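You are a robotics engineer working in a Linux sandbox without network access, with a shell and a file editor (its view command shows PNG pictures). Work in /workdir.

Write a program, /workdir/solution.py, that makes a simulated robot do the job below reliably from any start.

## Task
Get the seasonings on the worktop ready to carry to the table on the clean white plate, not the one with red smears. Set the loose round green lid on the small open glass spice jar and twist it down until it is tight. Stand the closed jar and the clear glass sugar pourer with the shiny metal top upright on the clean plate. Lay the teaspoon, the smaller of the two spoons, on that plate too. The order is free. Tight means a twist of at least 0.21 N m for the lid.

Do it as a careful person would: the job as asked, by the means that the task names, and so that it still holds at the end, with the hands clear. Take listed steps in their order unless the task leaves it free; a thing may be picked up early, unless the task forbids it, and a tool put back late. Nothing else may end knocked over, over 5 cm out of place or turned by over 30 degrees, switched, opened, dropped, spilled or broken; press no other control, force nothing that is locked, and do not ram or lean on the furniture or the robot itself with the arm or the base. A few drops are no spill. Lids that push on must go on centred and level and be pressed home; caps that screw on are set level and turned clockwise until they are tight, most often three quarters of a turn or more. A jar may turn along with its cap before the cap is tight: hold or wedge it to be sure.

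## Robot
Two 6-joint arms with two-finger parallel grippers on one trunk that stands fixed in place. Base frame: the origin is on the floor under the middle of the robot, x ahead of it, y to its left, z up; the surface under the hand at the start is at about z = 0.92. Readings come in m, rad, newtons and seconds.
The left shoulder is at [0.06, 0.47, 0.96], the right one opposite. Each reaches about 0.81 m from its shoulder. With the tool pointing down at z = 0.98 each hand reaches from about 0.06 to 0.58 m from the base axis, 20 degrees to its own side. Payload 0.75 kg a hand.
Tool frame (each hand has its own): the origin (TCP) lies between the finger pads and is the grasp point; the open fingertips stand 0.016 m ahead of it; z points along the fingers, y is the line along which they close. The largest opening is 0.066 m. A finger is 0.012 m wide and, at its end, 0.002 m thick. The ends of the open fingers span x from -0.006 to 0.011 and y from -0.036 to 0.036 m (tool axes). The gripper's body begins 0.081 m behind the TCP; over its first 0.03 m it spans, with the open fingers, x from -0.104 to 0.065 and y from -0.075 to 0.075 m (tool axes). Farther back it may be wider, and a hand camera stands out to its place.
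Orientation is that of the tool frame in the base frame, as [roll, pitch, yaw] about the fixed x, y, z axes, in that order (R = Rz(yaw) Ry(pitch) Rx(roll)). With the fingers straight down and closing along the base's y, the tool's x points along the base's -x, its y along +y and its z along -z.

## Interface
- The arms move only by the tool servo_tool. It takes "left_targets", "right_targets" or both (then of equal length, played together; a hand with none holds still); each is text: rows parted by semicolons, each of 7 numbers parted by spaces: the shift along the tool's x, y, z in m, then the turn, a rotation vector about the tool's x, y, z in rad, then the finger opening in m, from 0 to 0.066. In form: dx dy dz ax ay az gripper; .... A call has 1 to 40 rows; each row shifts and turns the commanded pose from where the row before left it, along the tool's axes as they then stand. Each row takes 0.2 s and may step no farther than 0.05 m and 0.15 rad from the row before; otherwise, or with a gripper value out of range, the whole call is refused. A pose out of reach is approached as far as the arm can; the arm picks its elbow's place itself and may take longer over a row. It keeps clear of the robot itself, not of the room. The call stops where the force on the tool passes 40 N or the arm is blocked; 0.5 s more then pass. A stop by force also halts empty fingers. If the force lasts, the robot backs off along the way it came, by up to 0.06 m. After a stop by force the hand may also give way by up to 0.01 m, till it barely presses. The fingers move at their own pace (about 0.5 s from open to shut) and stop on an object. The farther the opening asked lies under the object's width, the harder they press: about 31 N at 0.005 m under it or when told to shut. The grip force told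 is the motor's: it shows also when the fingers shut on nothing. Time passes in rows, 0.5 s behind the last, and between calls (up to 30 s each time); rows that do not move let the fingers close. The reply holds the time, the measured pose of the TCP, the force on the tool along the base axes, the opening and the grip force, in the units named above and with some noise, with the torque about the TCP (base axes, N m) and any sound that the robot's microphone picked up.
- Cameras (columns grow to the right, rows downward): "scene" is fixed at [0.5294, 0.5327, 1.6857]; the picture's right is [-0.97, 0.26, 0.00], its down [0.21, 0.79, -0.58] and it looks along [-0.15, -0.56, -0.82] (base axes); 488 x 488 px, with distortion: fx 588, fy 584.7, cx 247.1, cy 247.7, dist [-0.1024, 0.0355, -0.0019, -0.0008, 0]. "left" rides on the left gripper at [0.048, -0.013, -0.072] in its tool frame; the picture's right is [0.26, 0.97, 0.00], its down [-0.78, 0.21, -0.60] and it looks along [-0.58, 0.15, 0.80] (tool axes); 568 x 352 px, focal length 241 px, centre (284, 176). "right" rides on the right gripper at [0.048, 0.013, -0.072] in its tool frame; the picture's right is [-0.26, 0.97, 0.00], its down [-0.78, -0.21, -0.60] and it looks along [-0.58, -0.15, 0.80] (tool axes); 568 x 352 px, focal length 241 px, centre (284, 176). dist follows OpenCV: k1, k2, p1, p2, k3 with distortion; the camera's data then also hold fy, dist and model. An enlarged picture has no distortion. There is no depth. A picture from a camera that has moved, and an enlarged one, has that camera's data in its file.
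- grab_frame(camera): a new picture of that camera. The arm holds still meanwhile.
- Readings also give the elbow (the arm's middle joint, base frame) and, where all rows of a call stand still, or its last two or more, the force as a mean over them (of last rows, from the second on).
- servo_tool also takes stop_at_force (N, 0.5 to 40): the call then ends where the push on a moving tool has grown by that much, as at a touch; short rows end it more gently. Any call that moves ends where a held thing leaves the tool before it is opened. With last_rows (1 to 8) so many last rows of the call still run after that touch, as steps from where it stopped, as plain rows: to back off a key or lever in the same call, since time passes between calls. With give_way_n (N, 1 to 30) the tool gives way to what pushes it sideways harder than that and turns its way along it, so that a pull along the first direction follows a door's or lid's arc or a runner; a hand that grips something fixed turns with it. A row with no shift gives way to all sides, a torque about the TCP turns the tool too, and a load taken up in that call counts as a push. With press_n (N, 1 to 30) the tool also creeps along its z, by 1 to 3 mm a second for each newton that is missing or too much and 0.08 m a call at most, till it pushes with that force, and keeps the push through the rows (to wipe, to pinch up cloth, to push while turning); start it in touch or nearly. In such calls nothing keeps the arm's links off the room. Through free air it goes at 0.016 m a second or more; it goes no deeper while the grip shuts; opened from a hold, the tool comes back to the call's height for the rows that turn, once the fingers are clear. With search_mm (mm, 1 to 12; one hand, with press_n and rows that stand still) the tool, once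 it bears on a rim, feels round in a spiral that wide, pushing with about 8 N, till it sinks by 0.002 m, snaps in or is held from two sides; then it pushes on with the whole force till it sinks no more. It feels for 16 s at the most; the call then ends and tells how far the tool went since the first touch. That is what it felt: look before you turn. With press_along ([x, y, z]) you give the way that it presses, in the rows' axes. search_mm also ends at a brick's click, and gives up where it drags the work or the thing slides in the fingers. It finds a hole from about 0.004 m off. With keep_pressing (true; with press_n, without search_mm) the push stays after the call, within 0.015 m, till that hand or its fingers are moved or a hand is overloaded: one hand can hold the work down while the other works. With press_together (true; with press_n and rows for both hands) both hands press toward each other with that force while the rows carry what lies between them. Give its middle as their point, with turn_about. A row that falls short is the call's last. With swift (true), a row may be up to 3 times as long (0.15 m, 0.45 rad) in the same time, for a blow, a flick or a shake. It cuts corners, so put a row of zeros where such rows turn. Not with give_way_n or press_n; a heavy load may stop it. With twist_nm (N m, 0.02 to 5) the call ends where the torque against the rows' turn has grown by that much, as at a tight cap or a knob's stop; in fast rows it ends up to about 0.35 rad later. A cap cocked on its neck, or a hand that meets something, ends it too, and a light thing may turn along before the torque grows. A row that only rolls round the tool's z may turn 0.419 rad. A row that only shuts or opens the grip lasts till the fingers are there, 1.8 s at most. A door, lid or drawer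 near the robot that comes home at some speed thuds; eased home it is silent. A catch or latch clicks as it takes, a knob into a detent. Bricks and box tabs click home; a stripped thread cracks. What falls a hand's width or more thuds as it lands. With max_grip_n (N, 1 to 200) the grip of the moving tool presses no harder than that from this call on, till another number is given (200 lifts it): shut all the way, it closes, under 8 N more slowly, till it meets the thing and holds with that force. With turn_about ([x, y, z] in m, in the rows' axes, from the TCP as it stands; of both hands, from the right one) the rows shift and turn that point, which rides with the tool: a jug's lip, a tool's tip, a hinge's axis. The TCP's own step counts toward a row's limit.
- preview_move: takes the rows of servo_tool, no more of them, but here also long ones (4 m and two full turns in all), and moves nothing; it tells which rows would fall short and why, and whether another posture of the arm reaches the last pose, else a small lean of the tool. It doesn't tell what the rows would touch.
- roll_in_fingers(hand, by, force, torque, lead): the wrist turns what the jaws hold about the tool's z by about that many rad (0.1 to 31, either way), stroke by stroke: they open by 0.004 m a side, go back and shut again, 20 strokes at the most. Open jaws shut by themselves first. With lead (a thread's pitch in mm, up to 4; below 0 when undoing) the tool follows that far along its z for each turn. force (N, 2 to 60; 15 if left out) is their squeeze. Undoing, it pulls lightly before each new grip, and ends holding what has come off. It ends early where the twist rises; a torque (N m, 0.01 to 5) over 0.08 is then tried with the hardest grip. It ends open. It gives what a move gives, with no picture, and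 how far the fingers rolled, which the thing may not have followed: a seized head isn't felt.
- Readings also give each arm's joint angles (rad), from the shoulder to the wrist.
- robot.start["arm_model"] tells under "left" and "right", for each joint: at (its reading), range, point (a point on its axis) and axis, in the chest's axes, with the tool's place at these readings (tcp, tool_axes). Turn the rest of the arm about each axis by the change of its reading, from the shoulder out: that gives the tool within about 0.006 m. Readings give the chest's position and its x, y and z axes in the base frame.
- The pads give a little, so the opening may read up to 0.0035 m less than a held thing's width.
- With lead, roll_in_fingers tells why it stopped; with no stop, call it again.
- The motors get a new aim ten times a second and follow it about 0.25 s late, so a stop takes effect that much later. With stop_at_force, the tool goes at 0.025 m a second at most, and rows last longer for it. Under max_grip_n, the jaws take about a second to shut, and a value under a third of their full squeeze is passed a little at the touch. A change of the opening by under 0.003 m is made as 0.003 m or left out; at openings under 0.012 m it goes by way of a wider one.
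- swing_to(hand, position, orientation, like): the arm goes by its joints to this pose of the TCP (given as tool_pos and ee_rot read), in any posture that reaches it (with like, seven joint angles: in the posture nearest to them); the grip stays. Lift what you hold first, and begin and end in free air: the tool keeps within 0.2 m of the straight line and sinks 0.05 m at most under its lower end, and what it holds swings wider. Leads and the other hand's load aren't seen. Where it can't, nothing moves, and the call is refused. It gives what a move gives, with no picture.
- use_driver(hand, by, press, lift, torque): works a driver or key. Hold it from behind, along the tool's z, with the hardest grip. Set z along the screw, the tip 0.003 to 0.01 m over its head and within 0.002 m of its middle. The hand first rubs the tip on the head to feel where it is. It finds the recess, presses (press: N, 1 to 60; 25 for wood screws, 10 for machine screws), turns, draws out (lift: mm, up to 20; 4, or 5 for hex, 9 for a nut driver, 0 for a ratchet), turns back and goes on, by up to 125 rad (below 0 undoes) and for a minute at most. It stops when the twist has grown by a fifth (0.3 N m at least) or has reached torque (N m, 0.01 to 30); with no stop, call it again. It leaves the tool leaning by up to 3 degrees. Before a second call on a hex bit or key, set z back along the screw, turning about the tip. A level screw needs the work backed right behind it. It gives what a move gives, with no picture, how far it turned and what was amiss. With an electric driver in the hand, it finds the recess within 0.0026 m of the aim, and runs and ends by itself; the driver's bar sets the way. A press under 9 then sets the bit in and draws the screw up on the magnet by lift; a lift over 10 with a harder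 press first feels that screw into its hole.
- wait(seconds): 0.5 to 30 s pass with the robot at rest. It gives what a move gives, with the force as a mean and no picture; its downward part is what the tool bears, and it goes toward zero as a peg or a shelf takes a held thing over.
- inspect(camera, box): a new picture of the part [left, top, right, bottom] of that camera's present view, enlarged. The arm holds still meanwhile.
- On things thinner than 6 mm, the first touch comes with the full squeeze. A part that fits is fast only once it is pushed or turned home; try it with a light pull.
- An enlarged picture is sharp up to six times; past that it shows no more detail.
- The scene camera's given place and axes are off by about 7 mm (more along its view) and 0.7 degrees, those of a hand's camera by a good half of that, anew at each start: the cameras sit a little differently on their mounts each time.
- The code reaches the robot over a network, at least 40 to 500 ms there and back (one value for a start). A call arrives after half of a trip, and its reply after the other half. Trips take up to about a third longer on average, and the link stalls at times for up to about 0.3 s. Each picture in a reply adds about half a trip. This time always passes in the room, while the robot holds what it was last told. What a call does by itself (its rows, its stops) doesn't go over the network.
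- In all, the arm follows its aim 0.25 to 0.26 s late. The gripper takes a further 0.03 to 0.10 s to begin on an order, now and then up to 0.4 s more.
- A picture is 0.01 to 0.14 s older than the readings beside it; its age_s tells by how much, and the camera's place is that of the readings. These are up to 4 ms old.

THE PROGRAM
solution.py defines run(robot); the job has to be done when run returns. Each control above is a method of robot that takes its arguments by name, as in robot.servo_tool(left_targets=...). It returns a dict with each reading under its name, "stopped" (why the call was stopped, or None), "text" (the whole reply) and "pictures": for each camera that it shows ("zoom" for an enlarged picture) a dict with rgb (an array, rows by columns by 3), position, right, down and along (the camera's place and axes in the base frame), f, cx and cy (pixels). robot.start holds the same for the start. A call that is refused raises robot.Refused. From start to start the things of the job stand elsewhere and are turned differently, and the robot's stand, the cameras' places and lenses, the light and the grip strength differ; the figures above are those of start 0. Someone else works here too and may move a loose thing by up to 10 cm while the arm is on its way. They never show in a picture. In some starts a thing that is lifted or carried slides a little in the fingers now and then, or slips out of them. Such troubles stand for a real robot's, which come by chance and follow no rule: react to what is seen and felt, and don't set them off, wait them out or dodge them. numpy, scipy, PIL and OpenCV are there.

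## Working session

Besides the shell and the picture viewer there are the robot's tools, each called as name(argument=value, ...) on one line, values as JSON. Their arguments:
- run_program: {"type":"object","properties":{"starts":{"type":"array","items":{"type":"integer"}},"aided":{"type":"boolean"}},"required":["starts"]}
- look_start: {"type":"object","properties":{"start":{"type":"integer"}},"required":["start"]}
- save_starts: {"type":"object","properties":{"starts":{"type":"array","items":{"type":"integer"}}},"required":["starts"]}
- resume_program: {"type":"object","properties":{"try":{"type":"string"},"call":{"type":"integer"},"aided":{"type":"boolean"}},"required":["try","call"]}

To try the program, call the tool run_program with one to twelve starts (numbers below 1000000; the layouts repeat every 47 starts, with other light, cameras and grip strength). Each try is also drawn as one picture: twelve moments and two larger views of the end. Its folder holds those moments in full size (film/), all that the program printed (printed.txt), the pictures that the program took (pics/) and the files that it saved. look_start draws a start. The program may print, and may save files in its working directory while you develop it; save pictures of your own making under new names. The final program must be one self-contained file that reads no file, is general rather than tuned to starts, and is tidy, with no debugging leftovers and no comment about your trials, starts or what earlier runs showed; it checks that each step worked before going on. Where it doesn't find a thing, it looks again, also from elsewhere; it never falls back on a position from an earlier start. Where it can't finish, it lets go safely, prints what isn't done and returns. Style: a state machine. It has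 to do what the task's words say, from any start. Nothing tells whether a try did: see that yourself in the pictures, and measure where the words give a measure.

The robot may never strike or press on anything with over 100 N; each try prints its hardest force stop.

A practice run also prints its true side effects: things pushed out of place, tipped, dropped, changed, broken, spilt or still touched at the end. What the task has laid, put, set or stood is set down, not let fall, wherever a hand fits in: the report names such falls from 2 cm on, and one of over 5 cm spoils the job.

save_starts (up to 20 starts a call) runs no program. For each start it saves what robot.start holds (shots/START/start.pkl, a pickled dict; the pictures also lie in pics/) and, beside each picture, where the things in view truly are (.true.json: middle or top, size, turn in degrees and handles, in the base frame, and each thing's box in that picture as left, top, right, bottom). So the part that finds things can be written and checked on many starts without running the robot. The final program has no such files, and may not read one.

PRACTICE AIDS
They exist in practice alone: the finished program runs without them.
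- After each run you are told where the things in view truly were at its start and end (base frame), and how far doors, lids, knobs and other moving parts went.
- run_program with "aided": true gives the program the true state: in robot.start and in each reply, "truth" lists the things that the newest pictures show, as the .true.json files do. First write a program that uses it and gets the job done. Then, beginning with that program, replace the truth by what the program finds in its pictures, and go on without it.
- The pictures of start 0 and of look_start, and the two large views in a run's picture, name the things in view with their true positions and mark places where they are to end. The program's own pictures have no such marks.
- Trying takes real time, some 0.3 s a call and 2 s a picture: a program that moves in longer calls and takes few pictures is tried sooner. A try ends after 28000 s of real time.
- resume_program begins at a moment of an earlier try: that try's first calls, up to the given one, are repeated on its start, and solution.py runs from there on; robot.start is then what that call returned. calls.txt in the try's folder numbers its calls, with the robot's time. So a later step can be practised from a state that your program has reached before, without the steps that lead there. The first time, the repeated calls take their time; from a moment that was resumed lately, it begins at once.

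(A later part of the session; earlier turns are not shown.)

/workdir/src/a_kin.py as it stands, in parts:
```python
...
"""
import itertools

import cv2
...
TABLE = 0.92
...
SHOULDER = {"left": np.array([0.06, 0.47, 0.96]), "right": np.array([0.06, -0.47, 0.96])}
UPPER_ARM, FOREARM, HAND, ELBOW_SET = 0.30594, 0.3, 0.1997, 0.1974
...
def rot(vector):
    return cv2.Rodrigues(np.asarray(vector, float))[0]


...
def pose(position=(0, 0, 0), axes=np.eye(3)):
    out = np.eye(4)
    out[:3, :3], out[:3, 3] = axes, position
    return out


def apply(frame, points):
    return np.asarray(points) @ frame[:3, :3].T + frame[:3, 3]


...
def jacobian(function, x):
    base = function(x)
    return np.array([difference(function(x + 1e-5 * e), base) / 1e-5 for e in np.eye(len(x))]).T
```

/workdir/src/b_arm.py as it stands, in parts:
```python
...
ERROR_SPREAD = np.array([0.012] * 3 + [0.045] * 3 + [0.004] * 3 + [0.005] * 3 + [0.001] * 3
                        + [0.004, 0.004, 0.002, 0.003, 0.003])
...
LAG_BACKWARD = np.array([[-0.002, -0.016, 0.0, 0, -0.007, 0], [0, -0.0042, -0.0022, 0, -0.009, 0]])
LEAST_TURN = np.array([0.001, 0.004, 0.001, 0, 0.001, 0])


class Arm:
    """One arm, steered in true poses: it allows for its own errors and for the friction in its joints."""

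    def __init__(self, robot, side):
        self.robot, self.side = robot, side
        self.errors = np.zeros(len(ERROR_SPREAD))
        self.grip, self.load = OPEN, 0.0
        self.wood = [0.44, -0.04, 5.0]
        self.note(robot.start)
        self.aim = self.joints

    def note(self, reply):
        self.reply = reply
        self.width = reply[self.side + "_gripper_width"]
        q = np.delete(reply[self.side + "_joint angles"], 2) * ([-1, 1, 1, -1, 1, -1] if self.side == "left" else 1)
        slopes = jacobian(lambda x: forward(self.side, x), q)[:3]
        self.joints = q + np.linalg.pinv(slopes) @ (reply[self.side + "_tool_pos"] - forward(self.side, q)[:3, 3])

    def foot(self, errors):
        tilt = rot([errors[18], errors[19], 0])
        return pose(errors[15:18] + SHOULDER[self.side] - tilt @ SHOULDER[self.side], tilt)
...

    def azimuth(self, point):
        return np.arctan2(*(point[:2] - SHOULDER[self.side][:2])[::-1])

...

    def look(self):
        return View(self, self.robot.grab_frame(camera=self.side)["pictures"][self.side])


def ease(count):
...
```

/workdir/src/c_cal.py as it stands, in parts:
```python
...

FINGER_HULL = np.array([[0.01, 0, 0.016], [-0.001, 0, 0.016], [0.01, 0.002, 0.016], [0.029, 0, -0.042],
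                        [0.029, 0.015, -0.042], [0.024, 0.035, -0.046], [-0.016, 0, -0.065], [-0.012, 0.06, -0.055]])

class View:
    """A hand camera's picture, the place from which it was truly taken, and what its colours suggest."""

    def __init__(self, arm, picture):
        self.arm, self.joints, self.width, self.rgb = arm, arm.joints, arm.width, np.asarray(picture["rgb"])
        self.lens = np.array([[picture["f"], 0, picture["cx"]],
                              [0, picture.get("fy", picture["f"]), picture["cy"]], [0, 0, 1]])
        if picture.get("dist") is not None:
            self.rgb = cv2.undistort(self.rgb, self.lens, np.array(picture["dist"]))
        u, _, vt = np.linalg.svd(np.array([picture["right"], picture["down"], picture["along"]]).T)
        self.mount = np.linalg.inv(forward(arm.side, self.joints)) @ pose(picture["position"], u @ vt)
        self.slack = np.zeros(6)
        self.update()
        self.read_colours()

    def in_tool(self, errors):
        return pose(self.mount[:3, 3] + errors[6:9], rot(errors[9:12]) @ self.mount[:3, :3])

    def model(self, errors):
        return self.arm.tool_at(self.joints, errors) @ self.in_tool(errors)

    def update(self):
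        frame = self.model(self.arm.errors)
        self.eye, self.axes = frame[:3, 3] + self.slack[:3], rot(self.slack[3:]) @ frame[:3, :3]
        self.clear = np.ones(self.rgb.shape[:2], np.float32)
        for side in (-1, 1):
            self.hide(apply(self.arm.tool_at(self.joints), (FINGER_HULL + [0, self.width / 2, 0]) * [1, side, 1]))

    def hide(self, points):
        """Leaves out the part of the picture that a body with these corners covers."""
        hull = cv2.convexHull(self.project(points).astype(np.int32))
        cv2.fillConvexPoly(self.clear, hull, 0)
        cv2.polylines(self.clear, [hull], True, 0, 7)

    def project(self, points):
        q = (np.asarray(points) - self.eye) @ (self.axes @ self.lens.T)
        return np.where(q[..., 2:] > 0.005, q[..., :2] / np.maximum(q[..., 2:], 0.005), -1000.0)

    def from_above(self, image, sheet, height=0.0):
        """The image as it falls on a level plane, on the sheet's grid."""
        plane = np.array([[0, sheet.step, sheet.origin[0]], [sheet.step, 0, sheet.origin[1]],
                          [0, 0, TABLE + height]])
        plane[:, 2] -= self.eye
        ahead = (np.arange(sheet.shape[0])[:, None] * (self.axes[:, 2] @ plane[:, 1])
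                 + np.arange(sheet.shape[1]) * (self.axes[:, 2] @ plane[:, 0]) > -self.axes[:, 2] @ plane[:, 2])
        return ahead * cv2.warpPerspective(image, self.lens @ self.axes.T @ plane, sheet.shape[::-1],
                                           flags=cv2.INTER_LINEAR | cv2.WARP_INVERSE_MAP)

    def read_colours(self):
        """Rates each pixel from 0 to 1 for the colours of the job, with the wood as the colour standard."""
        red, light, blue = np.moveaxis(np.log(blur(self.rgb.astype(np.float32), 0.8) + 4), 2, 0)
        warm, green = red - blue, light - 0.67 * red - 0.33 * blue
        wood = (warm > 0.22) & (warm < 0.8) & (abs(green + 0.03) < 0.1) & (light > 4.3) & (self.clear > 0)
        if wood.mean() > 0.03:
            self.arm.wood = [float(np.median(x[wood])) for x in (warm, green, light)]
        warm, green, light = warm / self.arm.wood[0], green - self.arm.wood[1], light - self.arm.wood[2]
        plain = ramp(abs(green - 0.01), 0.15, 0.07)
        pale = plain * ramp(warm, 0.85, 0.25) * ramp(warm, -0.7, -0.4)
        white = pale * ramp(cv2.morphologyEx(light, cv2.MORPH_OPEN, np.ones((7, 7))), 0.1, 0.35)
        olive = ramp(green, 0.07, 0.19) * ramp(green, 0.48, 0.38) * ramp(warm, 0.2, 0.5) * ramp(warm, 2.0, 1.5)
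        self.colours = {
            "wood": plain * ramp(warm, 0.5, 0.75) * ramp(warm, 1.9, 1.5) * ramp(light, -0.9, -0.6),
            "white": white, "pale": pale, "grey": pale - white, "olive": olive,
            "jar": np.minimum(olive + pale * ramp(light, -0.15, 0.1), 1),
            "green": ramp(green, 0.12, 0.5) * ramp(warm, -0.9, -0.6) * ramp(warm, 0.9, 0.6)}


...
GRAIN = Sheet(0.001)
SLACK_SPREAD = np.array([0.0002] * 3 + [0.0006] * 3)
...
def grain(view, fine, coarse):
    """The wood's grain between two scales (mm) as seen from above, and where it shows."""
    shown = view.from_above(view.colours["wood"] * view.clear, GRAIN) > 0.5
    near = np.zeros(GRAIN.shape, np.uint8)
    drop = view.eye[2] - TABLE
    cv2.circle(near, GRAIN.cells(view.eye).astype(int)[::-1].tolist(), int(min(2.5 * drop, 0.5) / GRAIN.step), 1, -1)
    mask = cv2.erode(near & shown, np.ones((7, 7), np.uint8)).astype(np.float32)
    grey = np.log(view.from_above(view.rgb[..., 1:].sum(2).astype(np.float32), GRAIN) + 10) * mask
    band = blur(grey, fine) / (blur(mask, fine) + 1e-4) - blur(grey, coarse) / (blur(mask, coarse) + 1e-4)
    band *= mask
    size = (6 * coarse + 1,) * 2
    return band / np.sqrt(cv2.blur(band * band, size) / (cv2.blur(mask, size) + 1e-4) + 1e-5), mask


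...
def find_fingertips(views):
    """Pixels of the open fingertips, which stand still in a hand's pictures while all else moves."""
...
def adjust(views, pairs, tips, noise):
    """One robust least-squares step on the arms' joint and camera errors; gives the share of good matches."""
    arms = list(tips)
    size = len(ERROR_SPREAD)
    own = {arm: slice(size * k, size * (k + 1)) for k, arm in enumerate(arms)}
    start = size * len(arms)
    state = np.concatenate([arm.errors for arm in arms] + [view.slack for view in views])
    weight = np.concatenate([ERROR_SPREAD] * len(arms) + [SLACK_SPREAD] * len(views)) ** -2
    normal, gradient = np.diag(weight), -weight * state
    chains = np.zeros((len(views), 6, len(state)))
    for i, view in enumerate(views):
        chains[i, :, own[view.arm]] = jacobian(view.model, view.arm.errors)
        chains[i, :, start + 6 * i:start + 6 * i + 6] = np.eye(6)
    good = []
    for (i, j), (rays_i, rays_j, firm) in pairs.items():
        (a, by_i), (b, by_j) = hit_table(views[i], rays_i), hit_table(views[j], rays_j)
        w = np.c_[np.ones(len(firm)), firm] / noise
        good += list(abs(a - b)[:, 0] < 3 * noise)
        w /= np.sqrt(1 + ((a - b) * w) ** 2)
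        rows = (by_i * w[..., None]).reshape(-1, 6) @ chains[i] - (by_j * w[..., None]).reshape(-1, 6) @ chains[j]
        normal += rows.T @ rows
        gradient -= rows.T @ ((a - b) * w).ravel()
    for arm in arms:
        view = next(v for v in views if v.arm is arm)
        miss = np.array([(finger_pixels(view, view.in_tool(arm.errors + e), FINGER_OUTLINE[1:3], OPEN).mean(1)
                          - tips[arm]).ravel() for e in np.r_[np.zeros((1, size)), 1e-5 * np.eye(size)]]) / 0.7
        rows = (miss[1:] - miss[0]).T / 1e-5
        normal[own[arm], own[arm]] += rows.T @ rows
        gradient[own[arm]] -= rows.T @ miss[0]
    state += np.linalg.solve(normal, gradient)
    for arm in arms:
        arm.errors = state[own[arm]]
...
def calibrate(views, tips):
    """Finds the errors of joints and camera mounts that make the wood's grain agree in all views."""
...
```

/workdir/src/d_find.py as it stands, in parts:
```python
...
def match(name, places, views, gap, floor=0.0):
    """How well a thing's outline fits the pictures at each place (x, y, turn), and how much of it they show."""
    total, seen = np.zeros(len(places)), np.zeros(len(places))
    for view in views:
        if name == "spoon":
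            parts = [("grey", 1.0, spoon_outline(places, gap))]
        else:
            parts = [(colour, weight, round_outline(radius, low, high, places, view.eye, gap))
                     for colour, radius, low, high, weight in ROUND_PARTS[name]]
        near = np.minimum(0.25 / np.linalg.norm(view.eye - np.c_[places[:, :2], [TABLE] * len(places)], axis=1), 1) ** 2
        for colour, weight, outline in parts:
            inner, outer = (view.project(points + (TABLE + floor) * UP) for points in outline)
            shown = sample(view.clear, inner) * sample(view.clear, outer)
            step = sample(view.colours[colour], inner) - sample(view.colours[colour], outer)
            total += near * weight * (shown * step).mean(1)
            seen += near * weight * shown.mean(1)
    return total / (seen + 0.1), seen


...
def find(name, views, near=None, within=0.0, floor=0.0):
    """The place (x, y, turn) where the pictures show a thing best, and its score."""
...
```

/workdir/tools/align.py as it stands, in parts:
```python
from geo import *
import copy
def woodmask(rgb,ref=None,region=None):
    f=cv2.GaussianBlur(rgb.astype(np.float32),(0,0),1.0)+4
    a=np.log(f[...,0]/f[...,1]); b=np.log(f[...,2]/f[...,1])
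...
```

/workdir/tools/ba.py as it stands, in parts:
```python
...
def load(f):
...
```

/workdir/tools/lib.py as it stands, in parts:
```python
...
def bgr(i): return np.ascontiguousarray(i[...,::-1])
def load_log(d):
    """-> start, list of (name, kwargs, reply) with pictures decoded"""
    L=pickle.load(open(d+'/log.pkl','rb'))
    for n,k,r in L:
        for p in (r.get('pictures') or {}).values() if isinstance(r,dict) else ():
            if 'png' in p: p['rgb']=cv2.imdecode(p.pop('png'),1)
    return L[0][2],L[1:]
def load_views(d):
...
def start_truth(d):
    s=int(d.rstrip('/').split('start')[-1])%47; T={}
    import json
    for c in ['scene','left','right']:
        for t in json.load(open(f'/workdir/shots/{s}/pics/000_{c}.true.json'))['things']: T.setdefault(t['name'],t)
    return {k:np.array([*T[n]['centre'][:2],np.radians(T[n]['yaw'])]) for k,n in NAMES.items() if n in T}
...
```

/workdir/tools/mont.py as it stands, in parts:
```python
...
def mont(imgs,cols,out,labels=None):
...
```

```bash
cd /workdir && cat exp/sv.py exp/rec.py exp/e5.py tools/lib.py tools/build.py tools/mont.py; cat /tmp/t12.py /tmp/t13.py
```

```text
SURVEY = [(0.45, 0.32, 1.19, 0.0, -0.6), (0.57, 0.45, 1.13, 0.0, -1.6), (0.9, 0.43, 1.19, 0.15, -0.6), (1.05, 0.50, 1.13, 0.17, 0.0), (0.85, 0.52, 1.19, 0.5, 0.4),
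          (0.75, 0.58, 1.13, 0.5, -0.2), (0.75, 0.46, 1.12, 0.0, 0.6), (0.5, 0.42, 1.19, 0.15, 1.2), (0.7, 0.36, 1.12, 0.6, 0.0)]
def spot(arm, az, r, z, pitch, roll):
    s = 1 if arm.side == 'left' else -1
    p = SHOULDER[arm.side] + r * heading(-s * az); p[2] = z
    return pose(p, tool_axes(-s * az, pitch, s * roll))
def park(arm): arm.swing(spot(arm, 0.1, 0.2, 1.17, 0.2, 0))
def survey(robot):
    arms = {h: Arm(robot, h) for h in SHOULDER}; V = []
    for a in arms.values(): a.anchor(); park(a)
    for a in arms.values():
        for s in SURVEY:
            T = spot(a, *s)
            if a.solve(T) is None: print('skip', s); continue
            a.swing(T); mark('lag', side=a.side, aim=a.aim, q=a.joints, want=a.solve(T)); V.append(a.look())
        park(a)
    return arms, V


# ---- development only
import pickle, copy, traceback
np.set_printoptions(suppress=True, linewidth=200, precision=2)
LOG = []
def mark(name, **k): LOG.append(('mark', dict(k, name=name), {}))
class Rec:
    def __init__(s, robot):
        s.r = robot; s.start = robot.start; s.Refused = robot.Refused; s.truth = {}; s.keep('start', {}, robot.start)
    def keep(s, n, k, r):
        c = dict(r); c['pictures'] = {}
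        for t in r.get('truth') or []: s.truth[t['name']] = t
        if n != 'start':
            for cam, p in (r.get('pictures') or {}).items():
                p = dict(p); p['png'] = cv2.imencode('.png', np.asarray(p.pop('rgb')))[1]; c['pictures'][cam] = p
        LOG.append((n, k, c))
    def __getattr__(s, n):
        f = getattr(s.r, n)
        def call(**k):
            r = f(**k); s.keep(n, k, r); return r
        return call
def recorded(f):
    def run(robot):
        try: f(Rec(robot))
        except Exception: print(traceback.format_exc()[-900:])
        finally: pickle.dump(LOG, open('log.pkl', 'wb'))
    return run
def run(robot):
    arms, V = survey(robot)
    rng = np.random.default_rng(1)
    for a in arms.values():
        for k in range(9):
            while True:
                pt = rng.choice([0, 0, 0.7, 1.0, 1.35]); T = spot(a, rng.uniform(0.7, 1.1), rng.uniform(0.35, 0.72), 1.18, pt, rng.uniform(-1, 1) * (pt == 0))
                U = shifted(T, [0, 0, -0.04]); W = shifted(U, [0, 0, -0.012])
                if a.solve(T, .03) is not None and a.solve(W, .03) is not None: break
            a.swing(T); mark('lag', side=a.side, aim=a.aim, q=a.joints, want=a.solve(T))
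            for G in (U, W, U):
                a.glide([G]); mark('lag', side=a.side, aim=a.aim, q=a.joints, want=a.solve(G)); e0 = difference(a.tool, G); n = len(LOG)
                if G is not W or k % 2: a.settle(G)
                mark('settle', side=a.side, e0=e0, e1=difference(a.tool, G), n=len(LOG) - n, pitch=pt)
        park(a)
import sys,glob,pickle,time,os
sys.path.insert(0,'/workdir/tools')
for f in sorted(glob.glob('/workdir/src/*.py')): exec(compile(open(f).read(),f,'exec'))
from mont import mont
from types import SimpleNamespace as NS
np.set_printoptions(suppress=True,linewidth=220,precision=2)
def bgr(i): return np.ascontiguousarray(i[...,::-1])
def load_log(d):
    """-> start, list of (name, kwargs, reply) with pictures decoded"""
    L=pickle.load(open(d+'/log.pkl','rb'))
    for n,k,r in L:
        for p in (r.get('pictures') or {}).values() if isinstance(r,dict) else ():
            if 'png' in p: p['rgb']=cv2.imdecode(p.pop('png'),1)
    return L[0][2],L[1:]
def load_views(d):
    st,L=load_log(d); rb=NS(start=st); arms={h:Arm(rb,h) for h in SHOULDER}; V=[]
    for i,(n,k,r) in enumerate(L):
        if n in('grab_frame','inspect'):
            if k['camera'] in arms:
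                a=arms[k['camera']]; v=View(a,list(r['pictures'].values())[0]); v.truth=r.get('truth'); v.call=i; V.append(v)
        elif isinstance(r,dict) and 'left_tool_pos' in r:
            for a in arms.values(): a.note(r)
    return arms,V,L
def old_views(d):
    L=pickle.load(open(d+'/log.pkl','rb')); rb=NS(start=L[0][1]); arms={h:Arm(rb,h) for h in SHOULDER}; V=[]
    for t,r,e in L:
        if t=='pic': a=arms[e[0]]; a.note(e[2]); V.append(View(a,r['pictures'][e[0]]))
    return arms,V,None
def cal_views(d,n=18):
    """calibrated views of a run (cached)"""
    old='006_' in d; arms,V,L=(old_views if old else load_views)(d); S=V if old else V[:n]
    if not os.path.exists(d+'/cal.pkl'):
        tips={a:find_fingertips([v for v in S if v.arm is a]) for a in arms.values()}
        sh=calibrate(S,tips); pickle.dump(({h:a.errors for h,a in arms.items()},[v.slack for v in S],sh[0] if isinstance(sh,tuple) else sh),open(d+'/cal.pkl','wb'))
    E,K,sh=pickle.load(open(d+'/cal.pkl','rb'))
    for h in arms: arms[h].errors=E[h]
    for v,k in zip(S,K): v.slack=k
    for v in V: v.update()
    return arms,V,L
NAMES={'lid':'lid','jar':'spice jar','pourer':'sugar pourer','spoon':'teaspoon','plate':'side plate'}
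def start_truth(d):
    s=int(d.rstrip('/').split('start')[-1])%47; T={}
    import json
    for c in ['scene','left','right']:
        for t in json.load(open(f'/workdir/shots/{s}/pics/000_{c}.true.json'))['things']: T.setdefault(t['name'],t)
    return {k:np.array([*T[n]['centre'][:2],np.radians(T[n]['yaw'])]) for k,n in NAMES.items() if n in T}
def lid_offset(V,lid):
    P=[]; lid=np.r_[lid[:2],0.929]
    for v in V:
        uv=v.project(lid)
        if not(30<uv[0]<540 and 25<uv[1]<320): continue
        f=v.rgb.astype(float); g=((f[...,1]>1.25*f[...,0])&(f[...,1]>1.25*f[...,2])).astype(np.uint8); k,lab,st,cen=cv2.connectedComponentsWithStats(g)
        i=lab[int(uv[1]),int(uv[0])]
        if i==0: continue
        ray=v.axes@np.linalg.inv(v.lens)@np.r_[cen[i],1]; P.append(v.eye+ray*(lid[2]-v.eye[2])/ray[2]-lid)
    return np.r_[np.median(P,0)[:2],0]
import sys,glob
s=''.join(open(f).read() for f in sorted(glob.glob('/workdir/src/*.py')))
if len(sys.argv)>1:
    s+=open('/workdir/exp/rec.py').read()+''.join(open(f'/workdir/exp/{a}.py').read() for a in sys.argv[1:])+'\nrun = recorded(run)\n'
else: s=s.rstrip()+'\n'
compile(s,'solution.py','exec'); open('/workdir/solution.py','w').write(s); print(len(s.split('\n')),'lines')
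import sys,cv2,numpy as np
def mont(imgs,cols,out,labels=None):
    h=max(i.shape[0] for i in imgs); w=max(i.shape[1] for i in imgs)
    rows=(len(imgs)+cols-1)//cols
    M=np.zeros((rows*h,cols*w,3),np.uint8)
    for k,i in enumerate(imgs):
        i=i.copy()
        if i.ndim==2: i=cv2.cvtColor(i,cv2.COLOR_GRAY2BGR)
        if labels: 
            cv2.putText(i,str(labels[k]),(4,18),0,0.6,(0,0,0),3);cv2.putText(i,str(labels[k]),(4,18),0,0.6,(0,255,255),1)
        M[k//cols*h:k//cols*h+i.shape[0],k%cols*w:k%cols*w+i.shape[1]]=i
    cv2.imwrite(out,M)
if __name__=='__main__':
    out=sys.argv[1]; cols=int(sys.argv[2]); fs=sys.argv[3:]
    mont([cv2.imread(f) for f in fs],cols,out,[f[-28:] for f in fs])
exec(open('/workdir/tools/lib.py').read())
for d in sys.argv[1:]:
    arms,V,L=cal_views(d); T=start_truth(d)
    if '006' in d: V=V[:10]+V[19:29]
    o=[]; off=None
    for name in ('lid','plate','jar','pourer','spoon'):
        t0=time.time(); f=find(name,V); e=f[0][1]-T[name]
        if off is None: off=e[:2].copy()
        o.append('%s %.2f/%.2f %s %s %.0fs'%(name,f[0][0],f[1][0] if len(f)>1 else 0,((e[:2]-off)*1e3).round(1),'%.1f'%np.degrees(wrap(e[2])) if name=='spoon' else '',time.time()-t0))
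    print(d[5:],' | '.join(o))
exec(open('/workdir/tools/lib.py').read())
ims=[]
S=Sheet(0.002,y=(-0.5,0.5))
for d in ['runs/007_start1','runs/007_start29','runs/006_start7']:
    arms,V,L=cal_views(d)
    if '006' in d: V=V[:10]+V[19:29]
    C=np.array([v.from_above(v.clear,S) for v in V])>0.9; W=np.array([v.from_above(v.colours['wood'],S) for v in V])*C
    mean=W.sum(0)/(C.sum(0)+1e-3); second=np.sort(W,0)[-2]
    ims.append(np.dstack([mean*255]*3).astype(np.uint8)); ims.append(np.dstack([second*255]*3).astype(np.uint8))
    Wh=np.array([v.from_above(v.colours['wood']*v.clear,S,0.04) for v in V]); ims.append(np.dstack([np.sort(Wh,0)[-1]*255]*3).astype(np.uint8))
    print((mean[:,75:425].mean(1)[25:100:2]*10).astype(int))
mont(ims,3,'view/a.png')
```

View /workdir/start0/pics/000_scene.png

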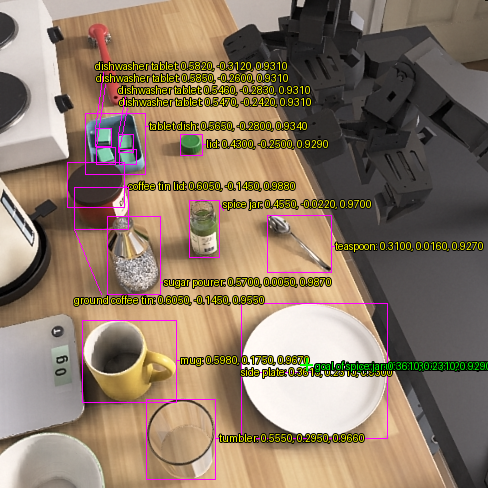

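```bash
cd /workdir && ls runs/007_start1 runs/007_start1/pics | head -40; cat shots/1/pics/000_scene.true.json | head -c 3000; ls shots/1 shots/1/pics
```

```text
runs/007_start1:
cal.pkl
calls.txt
film
film.png
log.pkl
pics
printed.txt
solution.py

runs/007_start1/pics:
000_left.json
000_left.png
000_right.json
000_right.png
000_scene.json
000_scene.png
008_left.json
008_left.png
011_left.json
011_left.png
014_left.json
014_left.png
016_left.json
016_left.png
019_left.json
019_left.png
021_left.json
021_left.png
024_left.json
024_left.png
026_left.json
026_left.png
029_left.json
029_left.png
033_right.json
033_right.png
035_right.json
035_right.png
038_right.json
{"time_s": 0.0, "things": [{"name": "teaspoon", "centre": [0.423, -0.038, 0.927], "size": [0.14, 0.029, 0.014], "yaw": 7.0, "tilt": 0, "foot_top_z": [0.92, 0.934], "handles": [[0.404, -0.04, 0.927]], "box": [183, 218, 252, 229]}, {"name": "side plate", "centre": [0.369, 0.21, 0.93], "size": [0.2, 0.197, 0.02], "yaw": -153.0, "tilt": 0, "foot_top_z": [0.92, 0.94], "box": [169, 282, 288, 387]}, {"name": "spice jar", "centre": [0.491, -0.134, 0.97], "size": [0.043, 0.043, 0.1], "yaw": -125.0, "tilt": 0, "foot_top_z": [0.92, 1.02], "box": [179, 150, 202, 196]}, {"name": "sugar pourer", "centre": [0.602, 0.049, 0.987], "size": [0.068, 0.068, 0.135], "yaw": 172.0, "tilt": 0, "foot_top_z": [0.92, 1.055], "box": [93, 198, 138, 265]}, {"name": "lid", "centre": [0.43, -0.25, 0.929], "size": [0.039, 0.039, 0.018], "yaw": -90.0, "tilt": 0, "foot_top_z": [0.92, 0.938], "box": [219, 148, 227, 162]}, {"name": "coffee tin lid", "centre": [0.605, -0.145, 0.988], "size": [0.091, 0.089, 0.011], "yaw": -90.0, "tilt": 0, "foot_top_z": [0.982, 0.993], "box": [115, 144, 159, 176]}, {"name": "dishwasher tablet", "centre": [0.547, -0.242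, 0.931], "size": [0.035, 0.025, 0.013], "yaw": -86.0, "tilt": 0, "foot_top_z": [0.924, 0.937], "box": [171, 145, 183, 154]}, {"name": "mug", "centre": [0.598, 0.175, 0.967], "size": [0.116, 0.078, 0.095], "yaw": 155.0, "tilt": 0, "foot_top_z": [0.92, 1.015], "handles": [[0.549, 0.198, 0.975]], "box": [60, 253, 126, 320]}, {"name": "tumbler", "centre": [0.555, 0.295, 0.966], "size": [0.08, 0.078, 0.092], "yaw": -90.0, "tilt": 0, "foot_top_z": [0.92, 1.012], "box": [70, 322, 132, 391]}, {"name": "dishwasher tablet", "centre": [0.546, -0.283, 0.931], "size": [0.035, 0.025, 0.013], "yaw": -96.0, "tilt": 0, "foot_top_z": [0.924, 0.937], "box": [173, 133, 187, 148]}, {"name": "ground coffee tin", "centre": [0.605, -0.145, 0.955], "size": [0.084, 0.084, 0.07], "yaw": -90.0, "tilt": 0, "foot_top_z": [0.92, 0.99], "box": [120, 163, 162, 196]}, {"name": "tablet dish", "centre": [0.565, -0.28, 0.934], "size": [0.13, 0.09, 0.028], "yaw": -90.0, "tilt": 0, "foot_top_z": [0.92, 0.948], "box": [149, 117, 195, 162]}, {"name": "dishwasher tablet", "centre": [0.585, -0.26, 0.931], "size": [0.035, 0.025, 0.013], "yaw": -82.0, "tilt": 0, "foot_top_z": [0.924, 0.937], "box": [156, 140, 168, 152]}, {"name": "dishwasher tablet", "centre": [0.582, -0.312, 0.931], "size": [0.035, 0.025, 0.013], "yaw": -102.0, "tilt": 0, "foot_top_z": [0.924, 0.937], "box": [161, 125, 175, 139]}]}shots/1:
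pics
start.pkl

shots/1/pics:
000_left.json
000_left.png
000_left.true.json
000_right.json
000_right.png
000_right.true.json
000_scene.json
000_scene.png
000_scene.true.json
```

```bash
cd /workdir && cat > /tmp/lay.py <<'E'
exec(open('/workdir/tools/lib.py').read())
for s in range(40):
    T=start_truth(f'start{s}')
    j=T['jar']
    print(s,' '.join('%s %.2f %.2f'%(k[:3],v[0],v[1]) for k,v in T.items()),'%.0f'%np.degrees(T['spoon'][2]) if 'spoon' in T else '', '| jar rL %.2f rR %.2f'%(np.hypot(j[0]-.06,j[1]-.47),np.hypot(j[0]-.06,j[1]+.47)), 'pou rL %.2f'%np.hypot(T['pourer'][0]-.06,T['pourer'][1]-.47), 'spo rL %.2f'%np.hypot(T['spoon'][0]-.06,T['spoon'][1]-.47) if 'spoon' in T else '')
E
python3 /tmp/lay.py
```

```text
0 lid 0.43 -0.25 jar 0.46 -0.02 pou 0.57 0.01 spo 0.31 0.02 pla 0.36 0.23 -63 | jar rL 0.63 rR 0.60 pou rL 0.69 spo rL 0.52
1 lid 0.43 -0.25 jar 0.49 -0.13 pou 0.60 0.05 spo 0.42 -0.04 pla 0.37 0.21 7 | jar rL 0.74 rR 0.55 pou rL 0.69 spo rL 0.62
2 lid 0.43 -0.15 jar 0.47 -0.09 pou 0.42 0.07 spo 0.35 -0.10 pla 0.39 0.25 -61 | jar rL 0.69 rR 0.56 pou rL 0.54 spo rL 0.64
3 lid 0.53 -0.25 jar 0.56 -0.11 pou 0.66 0.06 spo 0.43 -0.10 pla 0.46 0.17 -5 | jar rL 0.76 rR 0.62 pou rL 0.73 spo rL 0.68
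4 lid 0.43 -0.35 jar 0.52 -0.23 pou 0.44 -0.09 spo 0.39 -0.20 pla 0.35 0.15 -8 | jar rL 0.84 rR 0.51 pou rL 0.67 spo rL 0.74
5 lid 0.43 -0.30 jar 0.41 -0.09 pou 0.57 -0.03 spo 0.35 -0.12 pla 0.38 0.10 -97 | jar rL 0.67 rR 0.52 pou rL 0.71 spo rL 0.66
6 lid 0.43 -0.25 jar 0.50 -0.13 pou 0.54 0.03 spo 0.40 -0.04 pla 0.38 0.19 29 | jar rL 0.74 rR 0.55 pou rL 0.65 spo rL 0.61
7 lid 0.53 -0.25 jar 0.46 -0.13 pou 0.57 -0.12 spo 0.49 -0.02 pla 0.45 0.16 -172 | jar rL 0.72 rR 0.52 pou rL 0.78 spo rL 0.65
8 lid 0.48 -0.20 jar 0.47 -0.12 pou 0.64 0.08 spo 0.49 -0.03 pla 0.43 0.21 -168 | jar rL 0.72 rR 0.54 pou rL 0.70 spo rL 0.66
9 lid 0.43 -0.20 jar 0.46 -0.11 pou 0.55 0.03 spo 0.31 0.00 pla 0.36 0.24 170 | jar rL 0.70 rR 0.54 pou rL 0.65 spo rL 0.53
10 lid 0.43 -0.25 jar 0.50 -0.17 pou 0.57 -0.04 spo 0.34 -0.03 pla 0.34 0.21 -37 | jar rL 0.78 rR 0.53 pou rL 0.72 spo rL 0.57
11 lid 0.48 -0.30 jar 0.46 -0.12 pou 0.53 -0.02 spo 0.32 -0.07 pla 0.41 0.17 83 | jar rL 0.72 rR 0.53 pou rL 0.67 spo rL 0.60
12 lid 0.48 -0.25 jar 0.55 -0.17 pou 0.57 -0.03 spo 0.48 -0.09 pla 0.46 0.15 -82 | jar rL 0.81 rR 0.57 pou rL 0.72 spo rL 0.70
13 lid 0.43 -0.35 jar 0.48 -0.28 pou 0.49 -0.13 spo 0.32 -0.14 pla 0.38 0.18 -174 | jar rL 0.86 rR 0.46 pou rL 0.74 spo rL 0.66
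14 lid 0.43 -0.25 jar 0.47 -0.07 pou 0.59 0.02 spo 0.38 -0.04 pla 0.41 0.15 -85 | jar rL 0.68 rR 0.57 pou rL 0.69 spo rL 0.60
15 lid 0.43 -0.25 jar 0.49 -0.05 pou 0.59 0.01 spo 0.30 -0.03 pla 0.35 0.19 -147 | jar rL 0.68 rR 0.60 pou rL 0.70 spo rL 0.56
16 lid 0.43 -0.25 jar 0.51 -0.14 pou 0.53 -0.04 spo 0.33 -0.10 pla 0.36 0.26 -150 | jar rL 0.76 rR 0.56 pou rL 0.69 spo rL 0.63
17 lid 0.43 -0.25 jar 0.48 -0.15 pou 0.57 -0.01 spo 0.31 -0.18 pla 0.34 0.20 135 | jar rL 0.75 rR 0.53 pou rL 0.70 spo rL 0.69
18 lid 0.43 -0.25 jar 0.49 -0.15 pou 0.51 -0.06 spo 0.29 -0.08 pla 0.33 0.25 -65 | jar rL 0.75 rR 0.53 pou rL 0.70 spo rL 0.60
19 lid 0.43 -0.25 jar 0.43 -0.08 pou 0.40 0.01 spo 0.30 -0.12 pla 0.36 0.19 42 | jar rL 0.66 rR 0.54 pou rL 0.58 spo rL 0.64
20 lid 0.43 -0.35 jar 0.49 -0.19 pou 0.51 -0.08 spo 0.33 -0.19 pla 0.35 0.11 21 | jar rL 0.78 rR 0.51 pou rL 0.71 spo rL 0.72
21 lid 0.43 -0.25 jar 0.45 -0.09 pou 0.59 -0.03 spo 0.31 -0.07 pla 0.32 0.17 -24 | jar rL 0.68 rR 0.55 pou rL 0.73 spo rL 0.60
22 lid 0.43 -0.25 jar 0.45 -0.10 pou 0.46 0.06 spo 0.29 -0.10 pla 0.39 0.24 -121 | jar rL 0.69 rR 0.54 pou rL 0.57 spo rL 0.62
23 lid 0.43 -0.25 jar 0.52 -0.15 pou 0.50 -0.01 spo 0.33 -0.15 pla 0.35 0.20 -103 | jar rL 0.77 rR 0.55 pou rL 0.65 spo rL 0.68
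24 lid 0.43 -0.20 jar 0.48 -0.03 pou 0.63 0.04 spo 0.32 -0.13 pla 0.35 0.19 -131 | jar rL 0.65 rR 0.61 pou rL 0.71 spo rL 0.65
25 lid 0.43 -0.30 jar 0.44 -0.23 pou 0.44 0.00 spo 0.40 -0.10 pla 0.36 0.19 -18 | jar rL 0.79 rR 0.45 pou rL 0.60 spo rL 0.67
26 lid 0.43 -0.25 jar 0.50 -0.17 pou 0.64 -0.04 spo 0.35 -0.02 pla 0.35 0.15 0 | jar rL 0.78 rR 0.54 pou rL 0.78 spo rL 0.57
27 lid 0.48 -0.20 jar 0.51 -0.11 pou 0.54 0.02 spo 0.40 -0.02 pla 0.43 0.29 -59 | jar rL 0.74 rR 0.58 pou rL 0.65 spo rL 0.60
28 lid 0.43 -0.35 jar 0.48 -0.21 pou 0.61 -0.12 spo 0.41 -0.22 pla 0.34 0.12 102 | jar rL 0.80 rR 0.49 pou rL 0.81 spo rL 0.77
29 lid 0.48 -0.20 jar 0.51 -0.07 pou 0.67 0.10 spo 0.39 -0.02 pla 0.42 0.20 117 | jar rL 0.70 rR 0.60 pou rL 0.71 spo rL 0.59
30 lid 0.43 -0.25 jar 0.53 -0.17 pou 0.46 -0.01 spo 0.34 -0.16 pla 0.34 0.20 125 | jar rL 0.79 rR 0.55 pou rL 0.63 spo rL 0.69
31 lid 0.48 -0.25 jar 0.47 -0.17 pou 0.63 0.06 spo 0.36 -0.05 pla 0.41 0.14 -64 | jar rL 0.76 rR 0.51 pou rL 0.70 spo rL 0.60
32 lid 0.48 -0.20 jar 0.47 -0.12 pou 0.52 0.02 spo 0.38 0.02 pla 0.42 0.28 149 | jar rL 0.72 rR 0.54 pou rL 0.64 spo rL 0.55
33 lid 0.43 -0.25 jar 0.50 -0.10 pou 0.59 -0.02 spo 0.37 -0.04 pla 0.36 0.24 31 | jar rL 0.72 rR 0.58 pou rL 0.73 spo rL 0.60
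34 lid 0.48 -0.20 jar 0.51 -0.07 pou 0.63 0.01 spo 0.40 -0.14 pla 0.40 0.15 -81 | jar rL 0.70 rR 0.60 pou rL 0.73 spo rL 0.70
35 lid 0.43 -0.15 jar 0.49 -0.04 pou 0.43 0.06 spo 0.31 -0.05 pla 0.38 0.30 97 | jar rL 0.67 rR 0.60 pou rL 0.55 spo rL 0.58
36 lid 0.43 -0.25 jar 0.45 -0.12 pou 0.48 -0.02 spo 0.29 -0.15 pla 0.34 0.22 -69 | jar rL 0.71 rR 0.53 pou rL 0.64 spo rL 0.66
37 lid 0.48 -0.20 jar 0.51 -0.12 pou 0.62 0.09 spo 0.45 -0.03 pla 0.40 0.29 -146 | jar rL 0.74 rR 0.57 pou rL 0.68 spo rL 0.63
38 lid 0.43 -0.20 jar 0.47 -0.13 pou 0.50 -0.01 spo 0.30 0.03 pla 0.38 0.23 -57 | jar rL 0.73 rR 0.54 pou rL 0.66 spo rL 0.50
39 lid 0.43 -0.35 jar 0.50 -0.21 pou 0.62 -0.07 spo 0.37 -0.15 pla 0.36 0.11 -69 | jar rL 0.81 rR 0.51 pou rL 0.77 spo rL 0.69
```

```bash
cd /workdir && head -12 runs/007_start1/calls.txt | cut -c1-200; python3 - <<'E'
import pickle
L=pickle.load(open('/workdir/runs/007_start1/log.pkl','rb'))
print([ (n) for n,k,r in L[:14]])
for n,k,r in L[:6]:
    if n in('servo_tool','swing_to'): print(r['text'][:900]); print(r.keys()); break
print({k:(v if k!='rgb' else v.shape) for k,v in pickle.load(open('/workdir/shots/1/start.pkl','rb'))['pictures']['scene'].items()})
E
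ls runs/007_start1/film
```

```text
1 0.9 s swing_to
2 5.6 s servo_tool
3 6.5 s swing_to
4 11.5 s servo_tool
5 14.6 s servo_tool
6 14.8 s grab_frame
7 19.2 s servo_tool
8 19.5 s grab_frame
9 25.0 s servo_tool
10 25.2 s grab_frame
11 28.9 s servo_tool
12 29.1 s grab_frame
['start', 'swing_to', 'servo_tool', 'swing_to', 'servo_tool', 'servo_tool', 'mark', 'grab_frame', 'servo_tool', 'mark', 'grab_frame', 'servo_tool', 'mark', 'grab_frame']
clock: 0.9
left_tool_pos: [0.2698, 0.1082, 1.1353]
left_ee_rot: [3.129, -0.005, 3.14]
left_contact_force: [-1.2, 0.7, 4.8]
left_torque: [0.03, 0.0, 0.01]
left_gripper_width: 0.066
left_gripper_force: 0.1
left_joint angles: [1.045, 0.276, 0.0, 0.944, 0.0, 1.934, 1.044]
left_elbow: [0.1301, 0.3499, 1.232]
right_tool_pos: [0.2651, -0.1181, 1.1361]
right_ee_rot: [-3.131, -0.007, -3.142]
right_contact_force: [-1.7, -0.9, -1.5]
right_torque: [0.18, -0.24, -0.08]
right_gripper_width: 0.066
right_gripper_force: 0.2
right_joint angles: [1.044, 0.229, 0.0, 1.014, 0.002, 1.913, 1.042]
right_elbow: [0.1228, -0.3609, 1.239]
chest position: [-0.0001, -0.0, 0.96]
chest axes: [[1.0, 0.0, 0.0], [0.0, 1.0, 0.0], [0.0, 0.0, 1.0]]
dict_keys(['stopped', 'text', 'clock', 'left_tool_pos', 'left_ee_rot', 'left_contact_force', 'left_torque', 'left_gripper_width', 'left_gripper_force', 'left_joint angles', 'left_elbow', 'right_tool_pos', 'right_ee_rot', 'right_contact_force', 'right_torque', 'right_gripper_width', 'right_gripper_force', 'right_joint angles', 'right_elbow', 'chest position', 'chest axes', 'truth', 'pictures'])
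{'position': array([0.2998, 0.6053, 1.6739]), 'right': array([-0.9959, -0.0906,  0.    ]), 'down': array([-0.0704,  0.7736, -0.6298]), 'along': array([ 0.057 , -0.6272, -0.7768]), 'f': 484.5, 'cx': 247.1, 'cy': 247.7, 'fy': 481.8, 'dist': array([-0.1024,  0.0355, -0.0019, -0.0008,  0.    ]), 'model': 'radial', 'age_s': 0.03, 'rgb': (488, 488, 3)}
00_0s.png
01_25s.png
02_56s.png
03_99s.png
04_126s.png
05_161s.png
06_203s.png
07_251s.png
08_312s.png
09_410s.png
10_506s.png
11_618s.png
```

View /workdir/runs/007_start1/film.png

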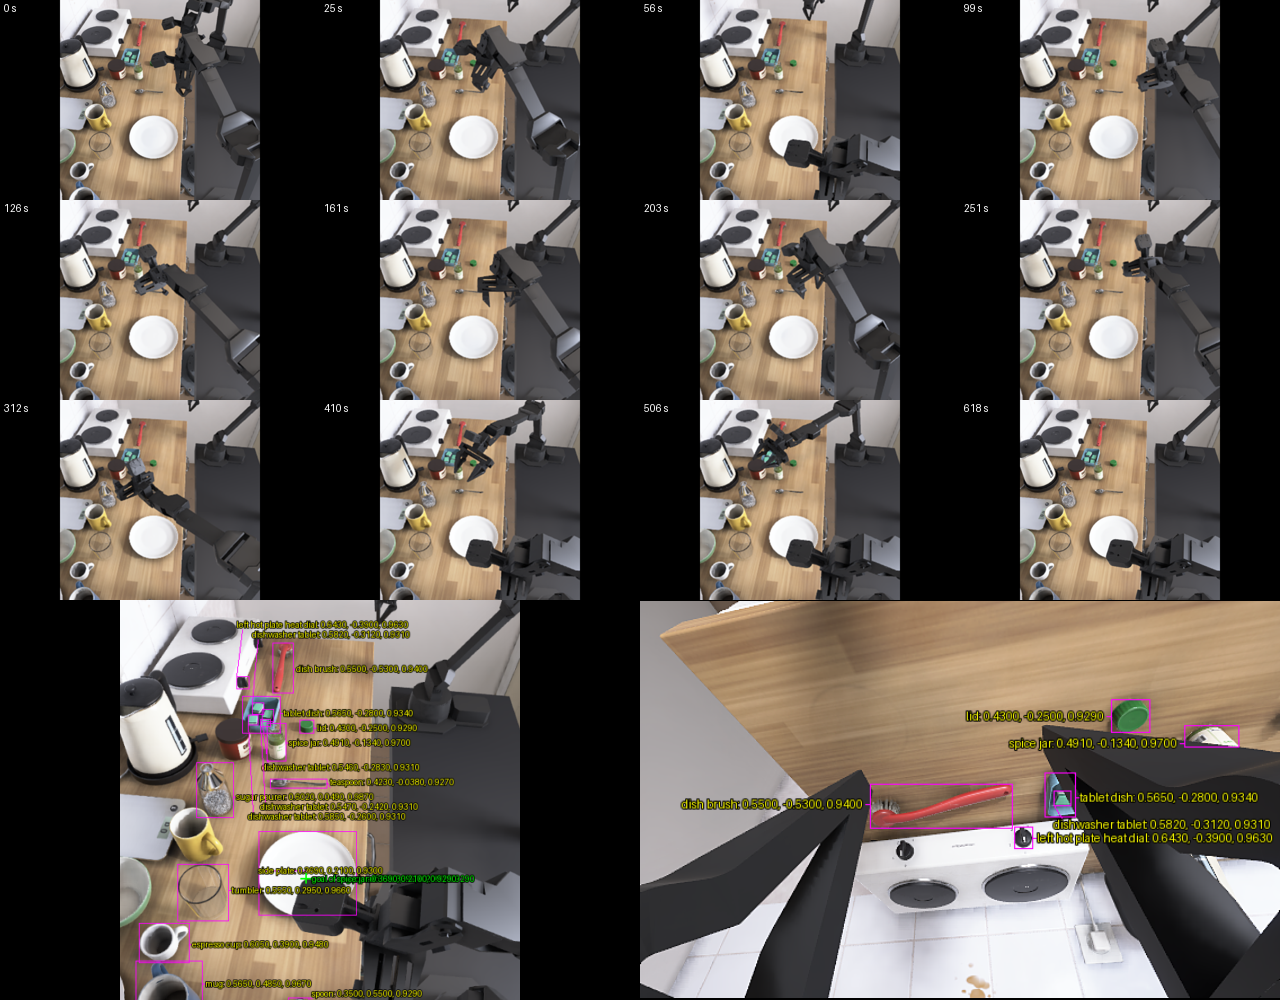

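```bash
cd /workdir && python3 - <<'E'
import re
p='src/b_arm.py'; s=open(p).read()
s=s.replace('''LEAST_TURN = np.array([0.001, 0.004, 0.001, 0, 0.001, 0])

''','''LEAST_TURN = np.array([0.001, 0.004, 0.001, 0, 0.001, 0])
# The hand behind its fingers as boxes in tool axes: finger rail, camera, housing, wrist.
HAND_BOXES = [((-0.03, 0.03), (-0.075, 0.075), (-0.111, -0.07)), ((0.02, 0.066), (-0.035, 0.035), (-0.1, -0.058)),
              ((-0.104, -0.03), (-0.03, 0.03), (-0.135, -0.085)), ((-0.035, 0.035), (-0.04, 0.04), (-0.24, -0.111))]
FINGER_HULL = np.array([[0.01, 0, 0.016], [-0.001, 0, 0.016], [0.01, 0.002, 0.016], [0.029, 0, -0.042],
                        [0.029, 0.015, -0.042], [0.024, 0.035, -0.046], [-0.016, 0, -0.065], [-0.012, 0.06, -0.055]])


class SceneCamera:
    """The fixed camera, treated like one on a hand that never moves."""

    side, joints, width = "scene", None, 0.0
    spread = np.array([1e-6] * 6 + [0.008] * 3 + [0.012] * 3 + [1e-6] * 8)

    def __init__(self):
        self.errors = np.zeros(len(self.spread))
        self.wood = [0.44, -0.04, 5.0]

    @staticmethod
    def tool_at(joints, errors=None):
        return np.eye(4)

''')
s=s.replace('''    def __init__(self, robot, side):
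''','''    spread = ERROR_SPREAD

    def __init__(self, robot, side):
''')
s=s.replace('''    def azimuth(self, point):''','''    def finger_hulls(self):
        return [apply(self.tool, (FINGER_HULL + [0, self.width / 2, 0]) * [1, side, 1]) for side in (-1, 1)]

    def body_hulls(self):
        """Corners of the hand's parts, the forearm and the upper arm."""
        cube = 0.04 * np.array(list(itertools.product((-1, 1), repeat=3)))
        wrist, elbow = apply(self.tool, [0, 0, -HAND]), np.array(self.reply[self.side + "_elbow"])
        return ([apply(self.tool, list(itertools.product(*box))) for box in HAND_BOXES]
                + [np.r_[wrist + cube, elbow + 1.5 * cube], np.r_[elbow + 1.5 * cube, SHOULDER[self.side] + 2 * cube]])

    def azimuth(self, point):''')
s=s.replace('''
    def look(self):
        return View(self, self.robot.grab_frame(camera=self.side)["pictures"][self.side])
''','')
open(p,'w').write(s)

p='src/c_cal.py'; s=open(p).read()
a=s.index('FINGER_HULL = '); b=s.index('    def project(self')
s=s[:a]+'''class View:
    """A picture, the place from which it was truly taken, and what its colours suggest."""

    def __init__(self, owner, picture, hidden=()):
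        self.owner, self.joints, self.rgb = owner, owner.joints, np.asarray(picture["rgb"])
        self.lens = np.array([[picture["f"], 0, picture["cx"]],
                              [0, picture.get("fy", picture["f"]), picture["cy"]], [0, 0, 1]])
        if picture.get("dist") is not None:
            self.rgb = cv2.undistort(self.rgb, self.lens, np.array(picture["dist"]))
        u, _, vt = np.linalg.svd(np.array([picture["right"], picture["down"], picture["along"]]).T)
        self.mount = np.linalg.inv(owner.tool_at(self.joints, 0 * owner.errors)) @ pose(picture["position"], u @ vt)
        self.slack = np.zeros(6)
        self.update()
        self.clear = np.ones(self.rgb.shape[:2], np.float32)
        self.clear = self.without(hidden).clear
        self.read_colours()

    def in_tool(self, errors):
        return pose(self.mount[:3, 3] + errors[6:9], rot(errors[9:12]) @ self.mount[:3, :3])

    def model(self, errors):
        return self.owner.tool_at(self.joints, errors) @ self.in_tool(errors)

    def update(self):
        frame = self.model(self.owner.errors)
        self.eye, self.axes = frame[:3, 3] + self.slack[:3], rot(self.slack[3:]) @ frame[:3, :3]

    def without(self, bodies):
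        """This view, less the parts of the picture that bodies with these corners cover."""
        view = copy.copy(self)
        view.clear = self.clear.copy()
        for corners in bodies:
            ahead = corners[(corners - self.eye) @ self.axes[:, 2] > 0.006]
            if len(ahead):
                hull = cv2.convexHull(self.project(ahead).astype(np.int32))
                cv2.fillConvexPoly(view.clear, hull, 0)
                cv2.polylines(view.clear, [hull], True, 0, 7)
        return view

'''+s[b:]
s=s.replace('self.arm.wood','self.owner.wood')
s=s.replace('int(min(2.5 * drop, 0.5) / GRAIN.step)','int(min(2.5 * drop, 0.002 * view.lens[0, 0]) / GRAIN.step)')
s=s.replace('''    arms = list(tips)
    size = len(ERROR_SPREAD)
    own = {arm: slice(size * k, size * (k + 1)) for k, arm in enumerate(arms)}
    start = size * len(arms)
    state = np.concatenate([arm.errors for arm in arms] + [view.slack for view in views])
    weight = np.concatenate([ERROR_SPREAD] * len(arms) + [SLACK_SPREAD] * len(views)) ** -2
''','''    owners = list(dict.fromkeys(view.owner for view in views))
    size = len(ERROR_SPREAD)
    own = {owner: slice(size * k, size * (k + 1)) for k, owner in enumerate(owners)}
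    start = size * len(owners)
    state = np.concatenate([owner.errors for owner in owners] + [view.slack for view in views])
    weight = np.concatenate([owner.spread for owner in owners] + [SLACK_SPREAD] * len(views)) ** -2
''')
s=s.replace('own[view.arm]] = jacobian(view.model, view.arm.errors)','own[view.owner]] = jacobian(view.model, view.owner.errors)')
s=s.replace('''    for arm in arms:
        view = next(v for v in views if v.arm is arm)''','''    for arm in tips:
        view = next(v for v in views if v.owner is arm)''')
s=s.replace('''    for arm in arms:
        arm.errors = state[own[arm]]''','''    for owner in owners:
        owner.errors = state[own[owner]]''')
open(p,'w').write(s)
p='src/a_kin.py'; s=open(p).read()
s=s.replace('import itertools\n','import copy\nimport itertools\n')
open(p,'w').write(s)
p='src/d_find.py'; s=open(p).read()
s=s.replace('''        near = np.minimum(0.25 / np.linalg.norm(view.eye - np.c_[places[:, :2], [TABLE] * len(places)], axis=1), 1) ** 2
''','''        distance = np.linalg.norm(view.eye - np.c_[places[:, :2], [TABLE] * len(places)], axis=1)
        near = np.minimum(0.001 * view.lens[0, 0] / distance, 1.7) ** 2
''')
open(p,'w').write(s)
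p='tools/lib.py'; s=open(p).read()
s=s.replace("v=View(a,list(r['pictures'].values())[0])","v=View(a,list(r['pictures'].values())[0],a.finger_hulls())").replace("V.append(View(a,r['pictures'][e[0]]))","V.append(View(a,r['pictures'][e[0]],a.finger_hulls()))").replace('v.arm is a','v.owner is a')
open(p,'w').write(s)
E
cat > /tmp/t14.py <<'E'
exec(open('/workdir/tools/lib.py').read())
ims=[]
for d in ['runs/007_start1','runs/007_start29']:
    arms,V,L=load_views(d); V=V[:18]
    st,_=load_log(d); A={h:Arm(NS(start=st),h) for h in SHOULDER}; cam=SceneCamera()
    sv=View(cam,st['pictures']['scene'],[h for a in A.values() for h in a.finger_hulls()+a.body_hulls()])
    t0=time.time()
    tips={a:find_fingertips([v for v in V if v.owner is a]) for a in arms.values()}
    print(calibrate(V+[sv],tips),time.time()-t0,cam.errors[6:12]*1e3, sv.slack*1e3)
    for name in ('lid','plate','jar','pourer','spoon'):
        f=find(name,V); g=find(name,[sv],near=f[0][1],within=0.13); print(name,'%.2f'%f[0][0],[round(float(x[0]),2) for x in g],(g[0][1]-f[0][1])*1e3 if g else None)
    ims.append((bgr(sv.rgb)*(0.5+0.5*sv.clear[...,None])).astype(np.uint8))
mont(ims,2,'view/a.png')
E
python3 /tmp/t14.py
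```

```text
Traceback (most recent call last):
  File "/tmp/t14.py", line 6, in <module>
    sv=View(cam,st['pictures']['scene'],[h for a in A.values() for h in a.finger_hulls()+a.body_hulls()])
                ~~~~~~~~~~~~~~^^^^^^^^^
KeyError: 'scene'
```

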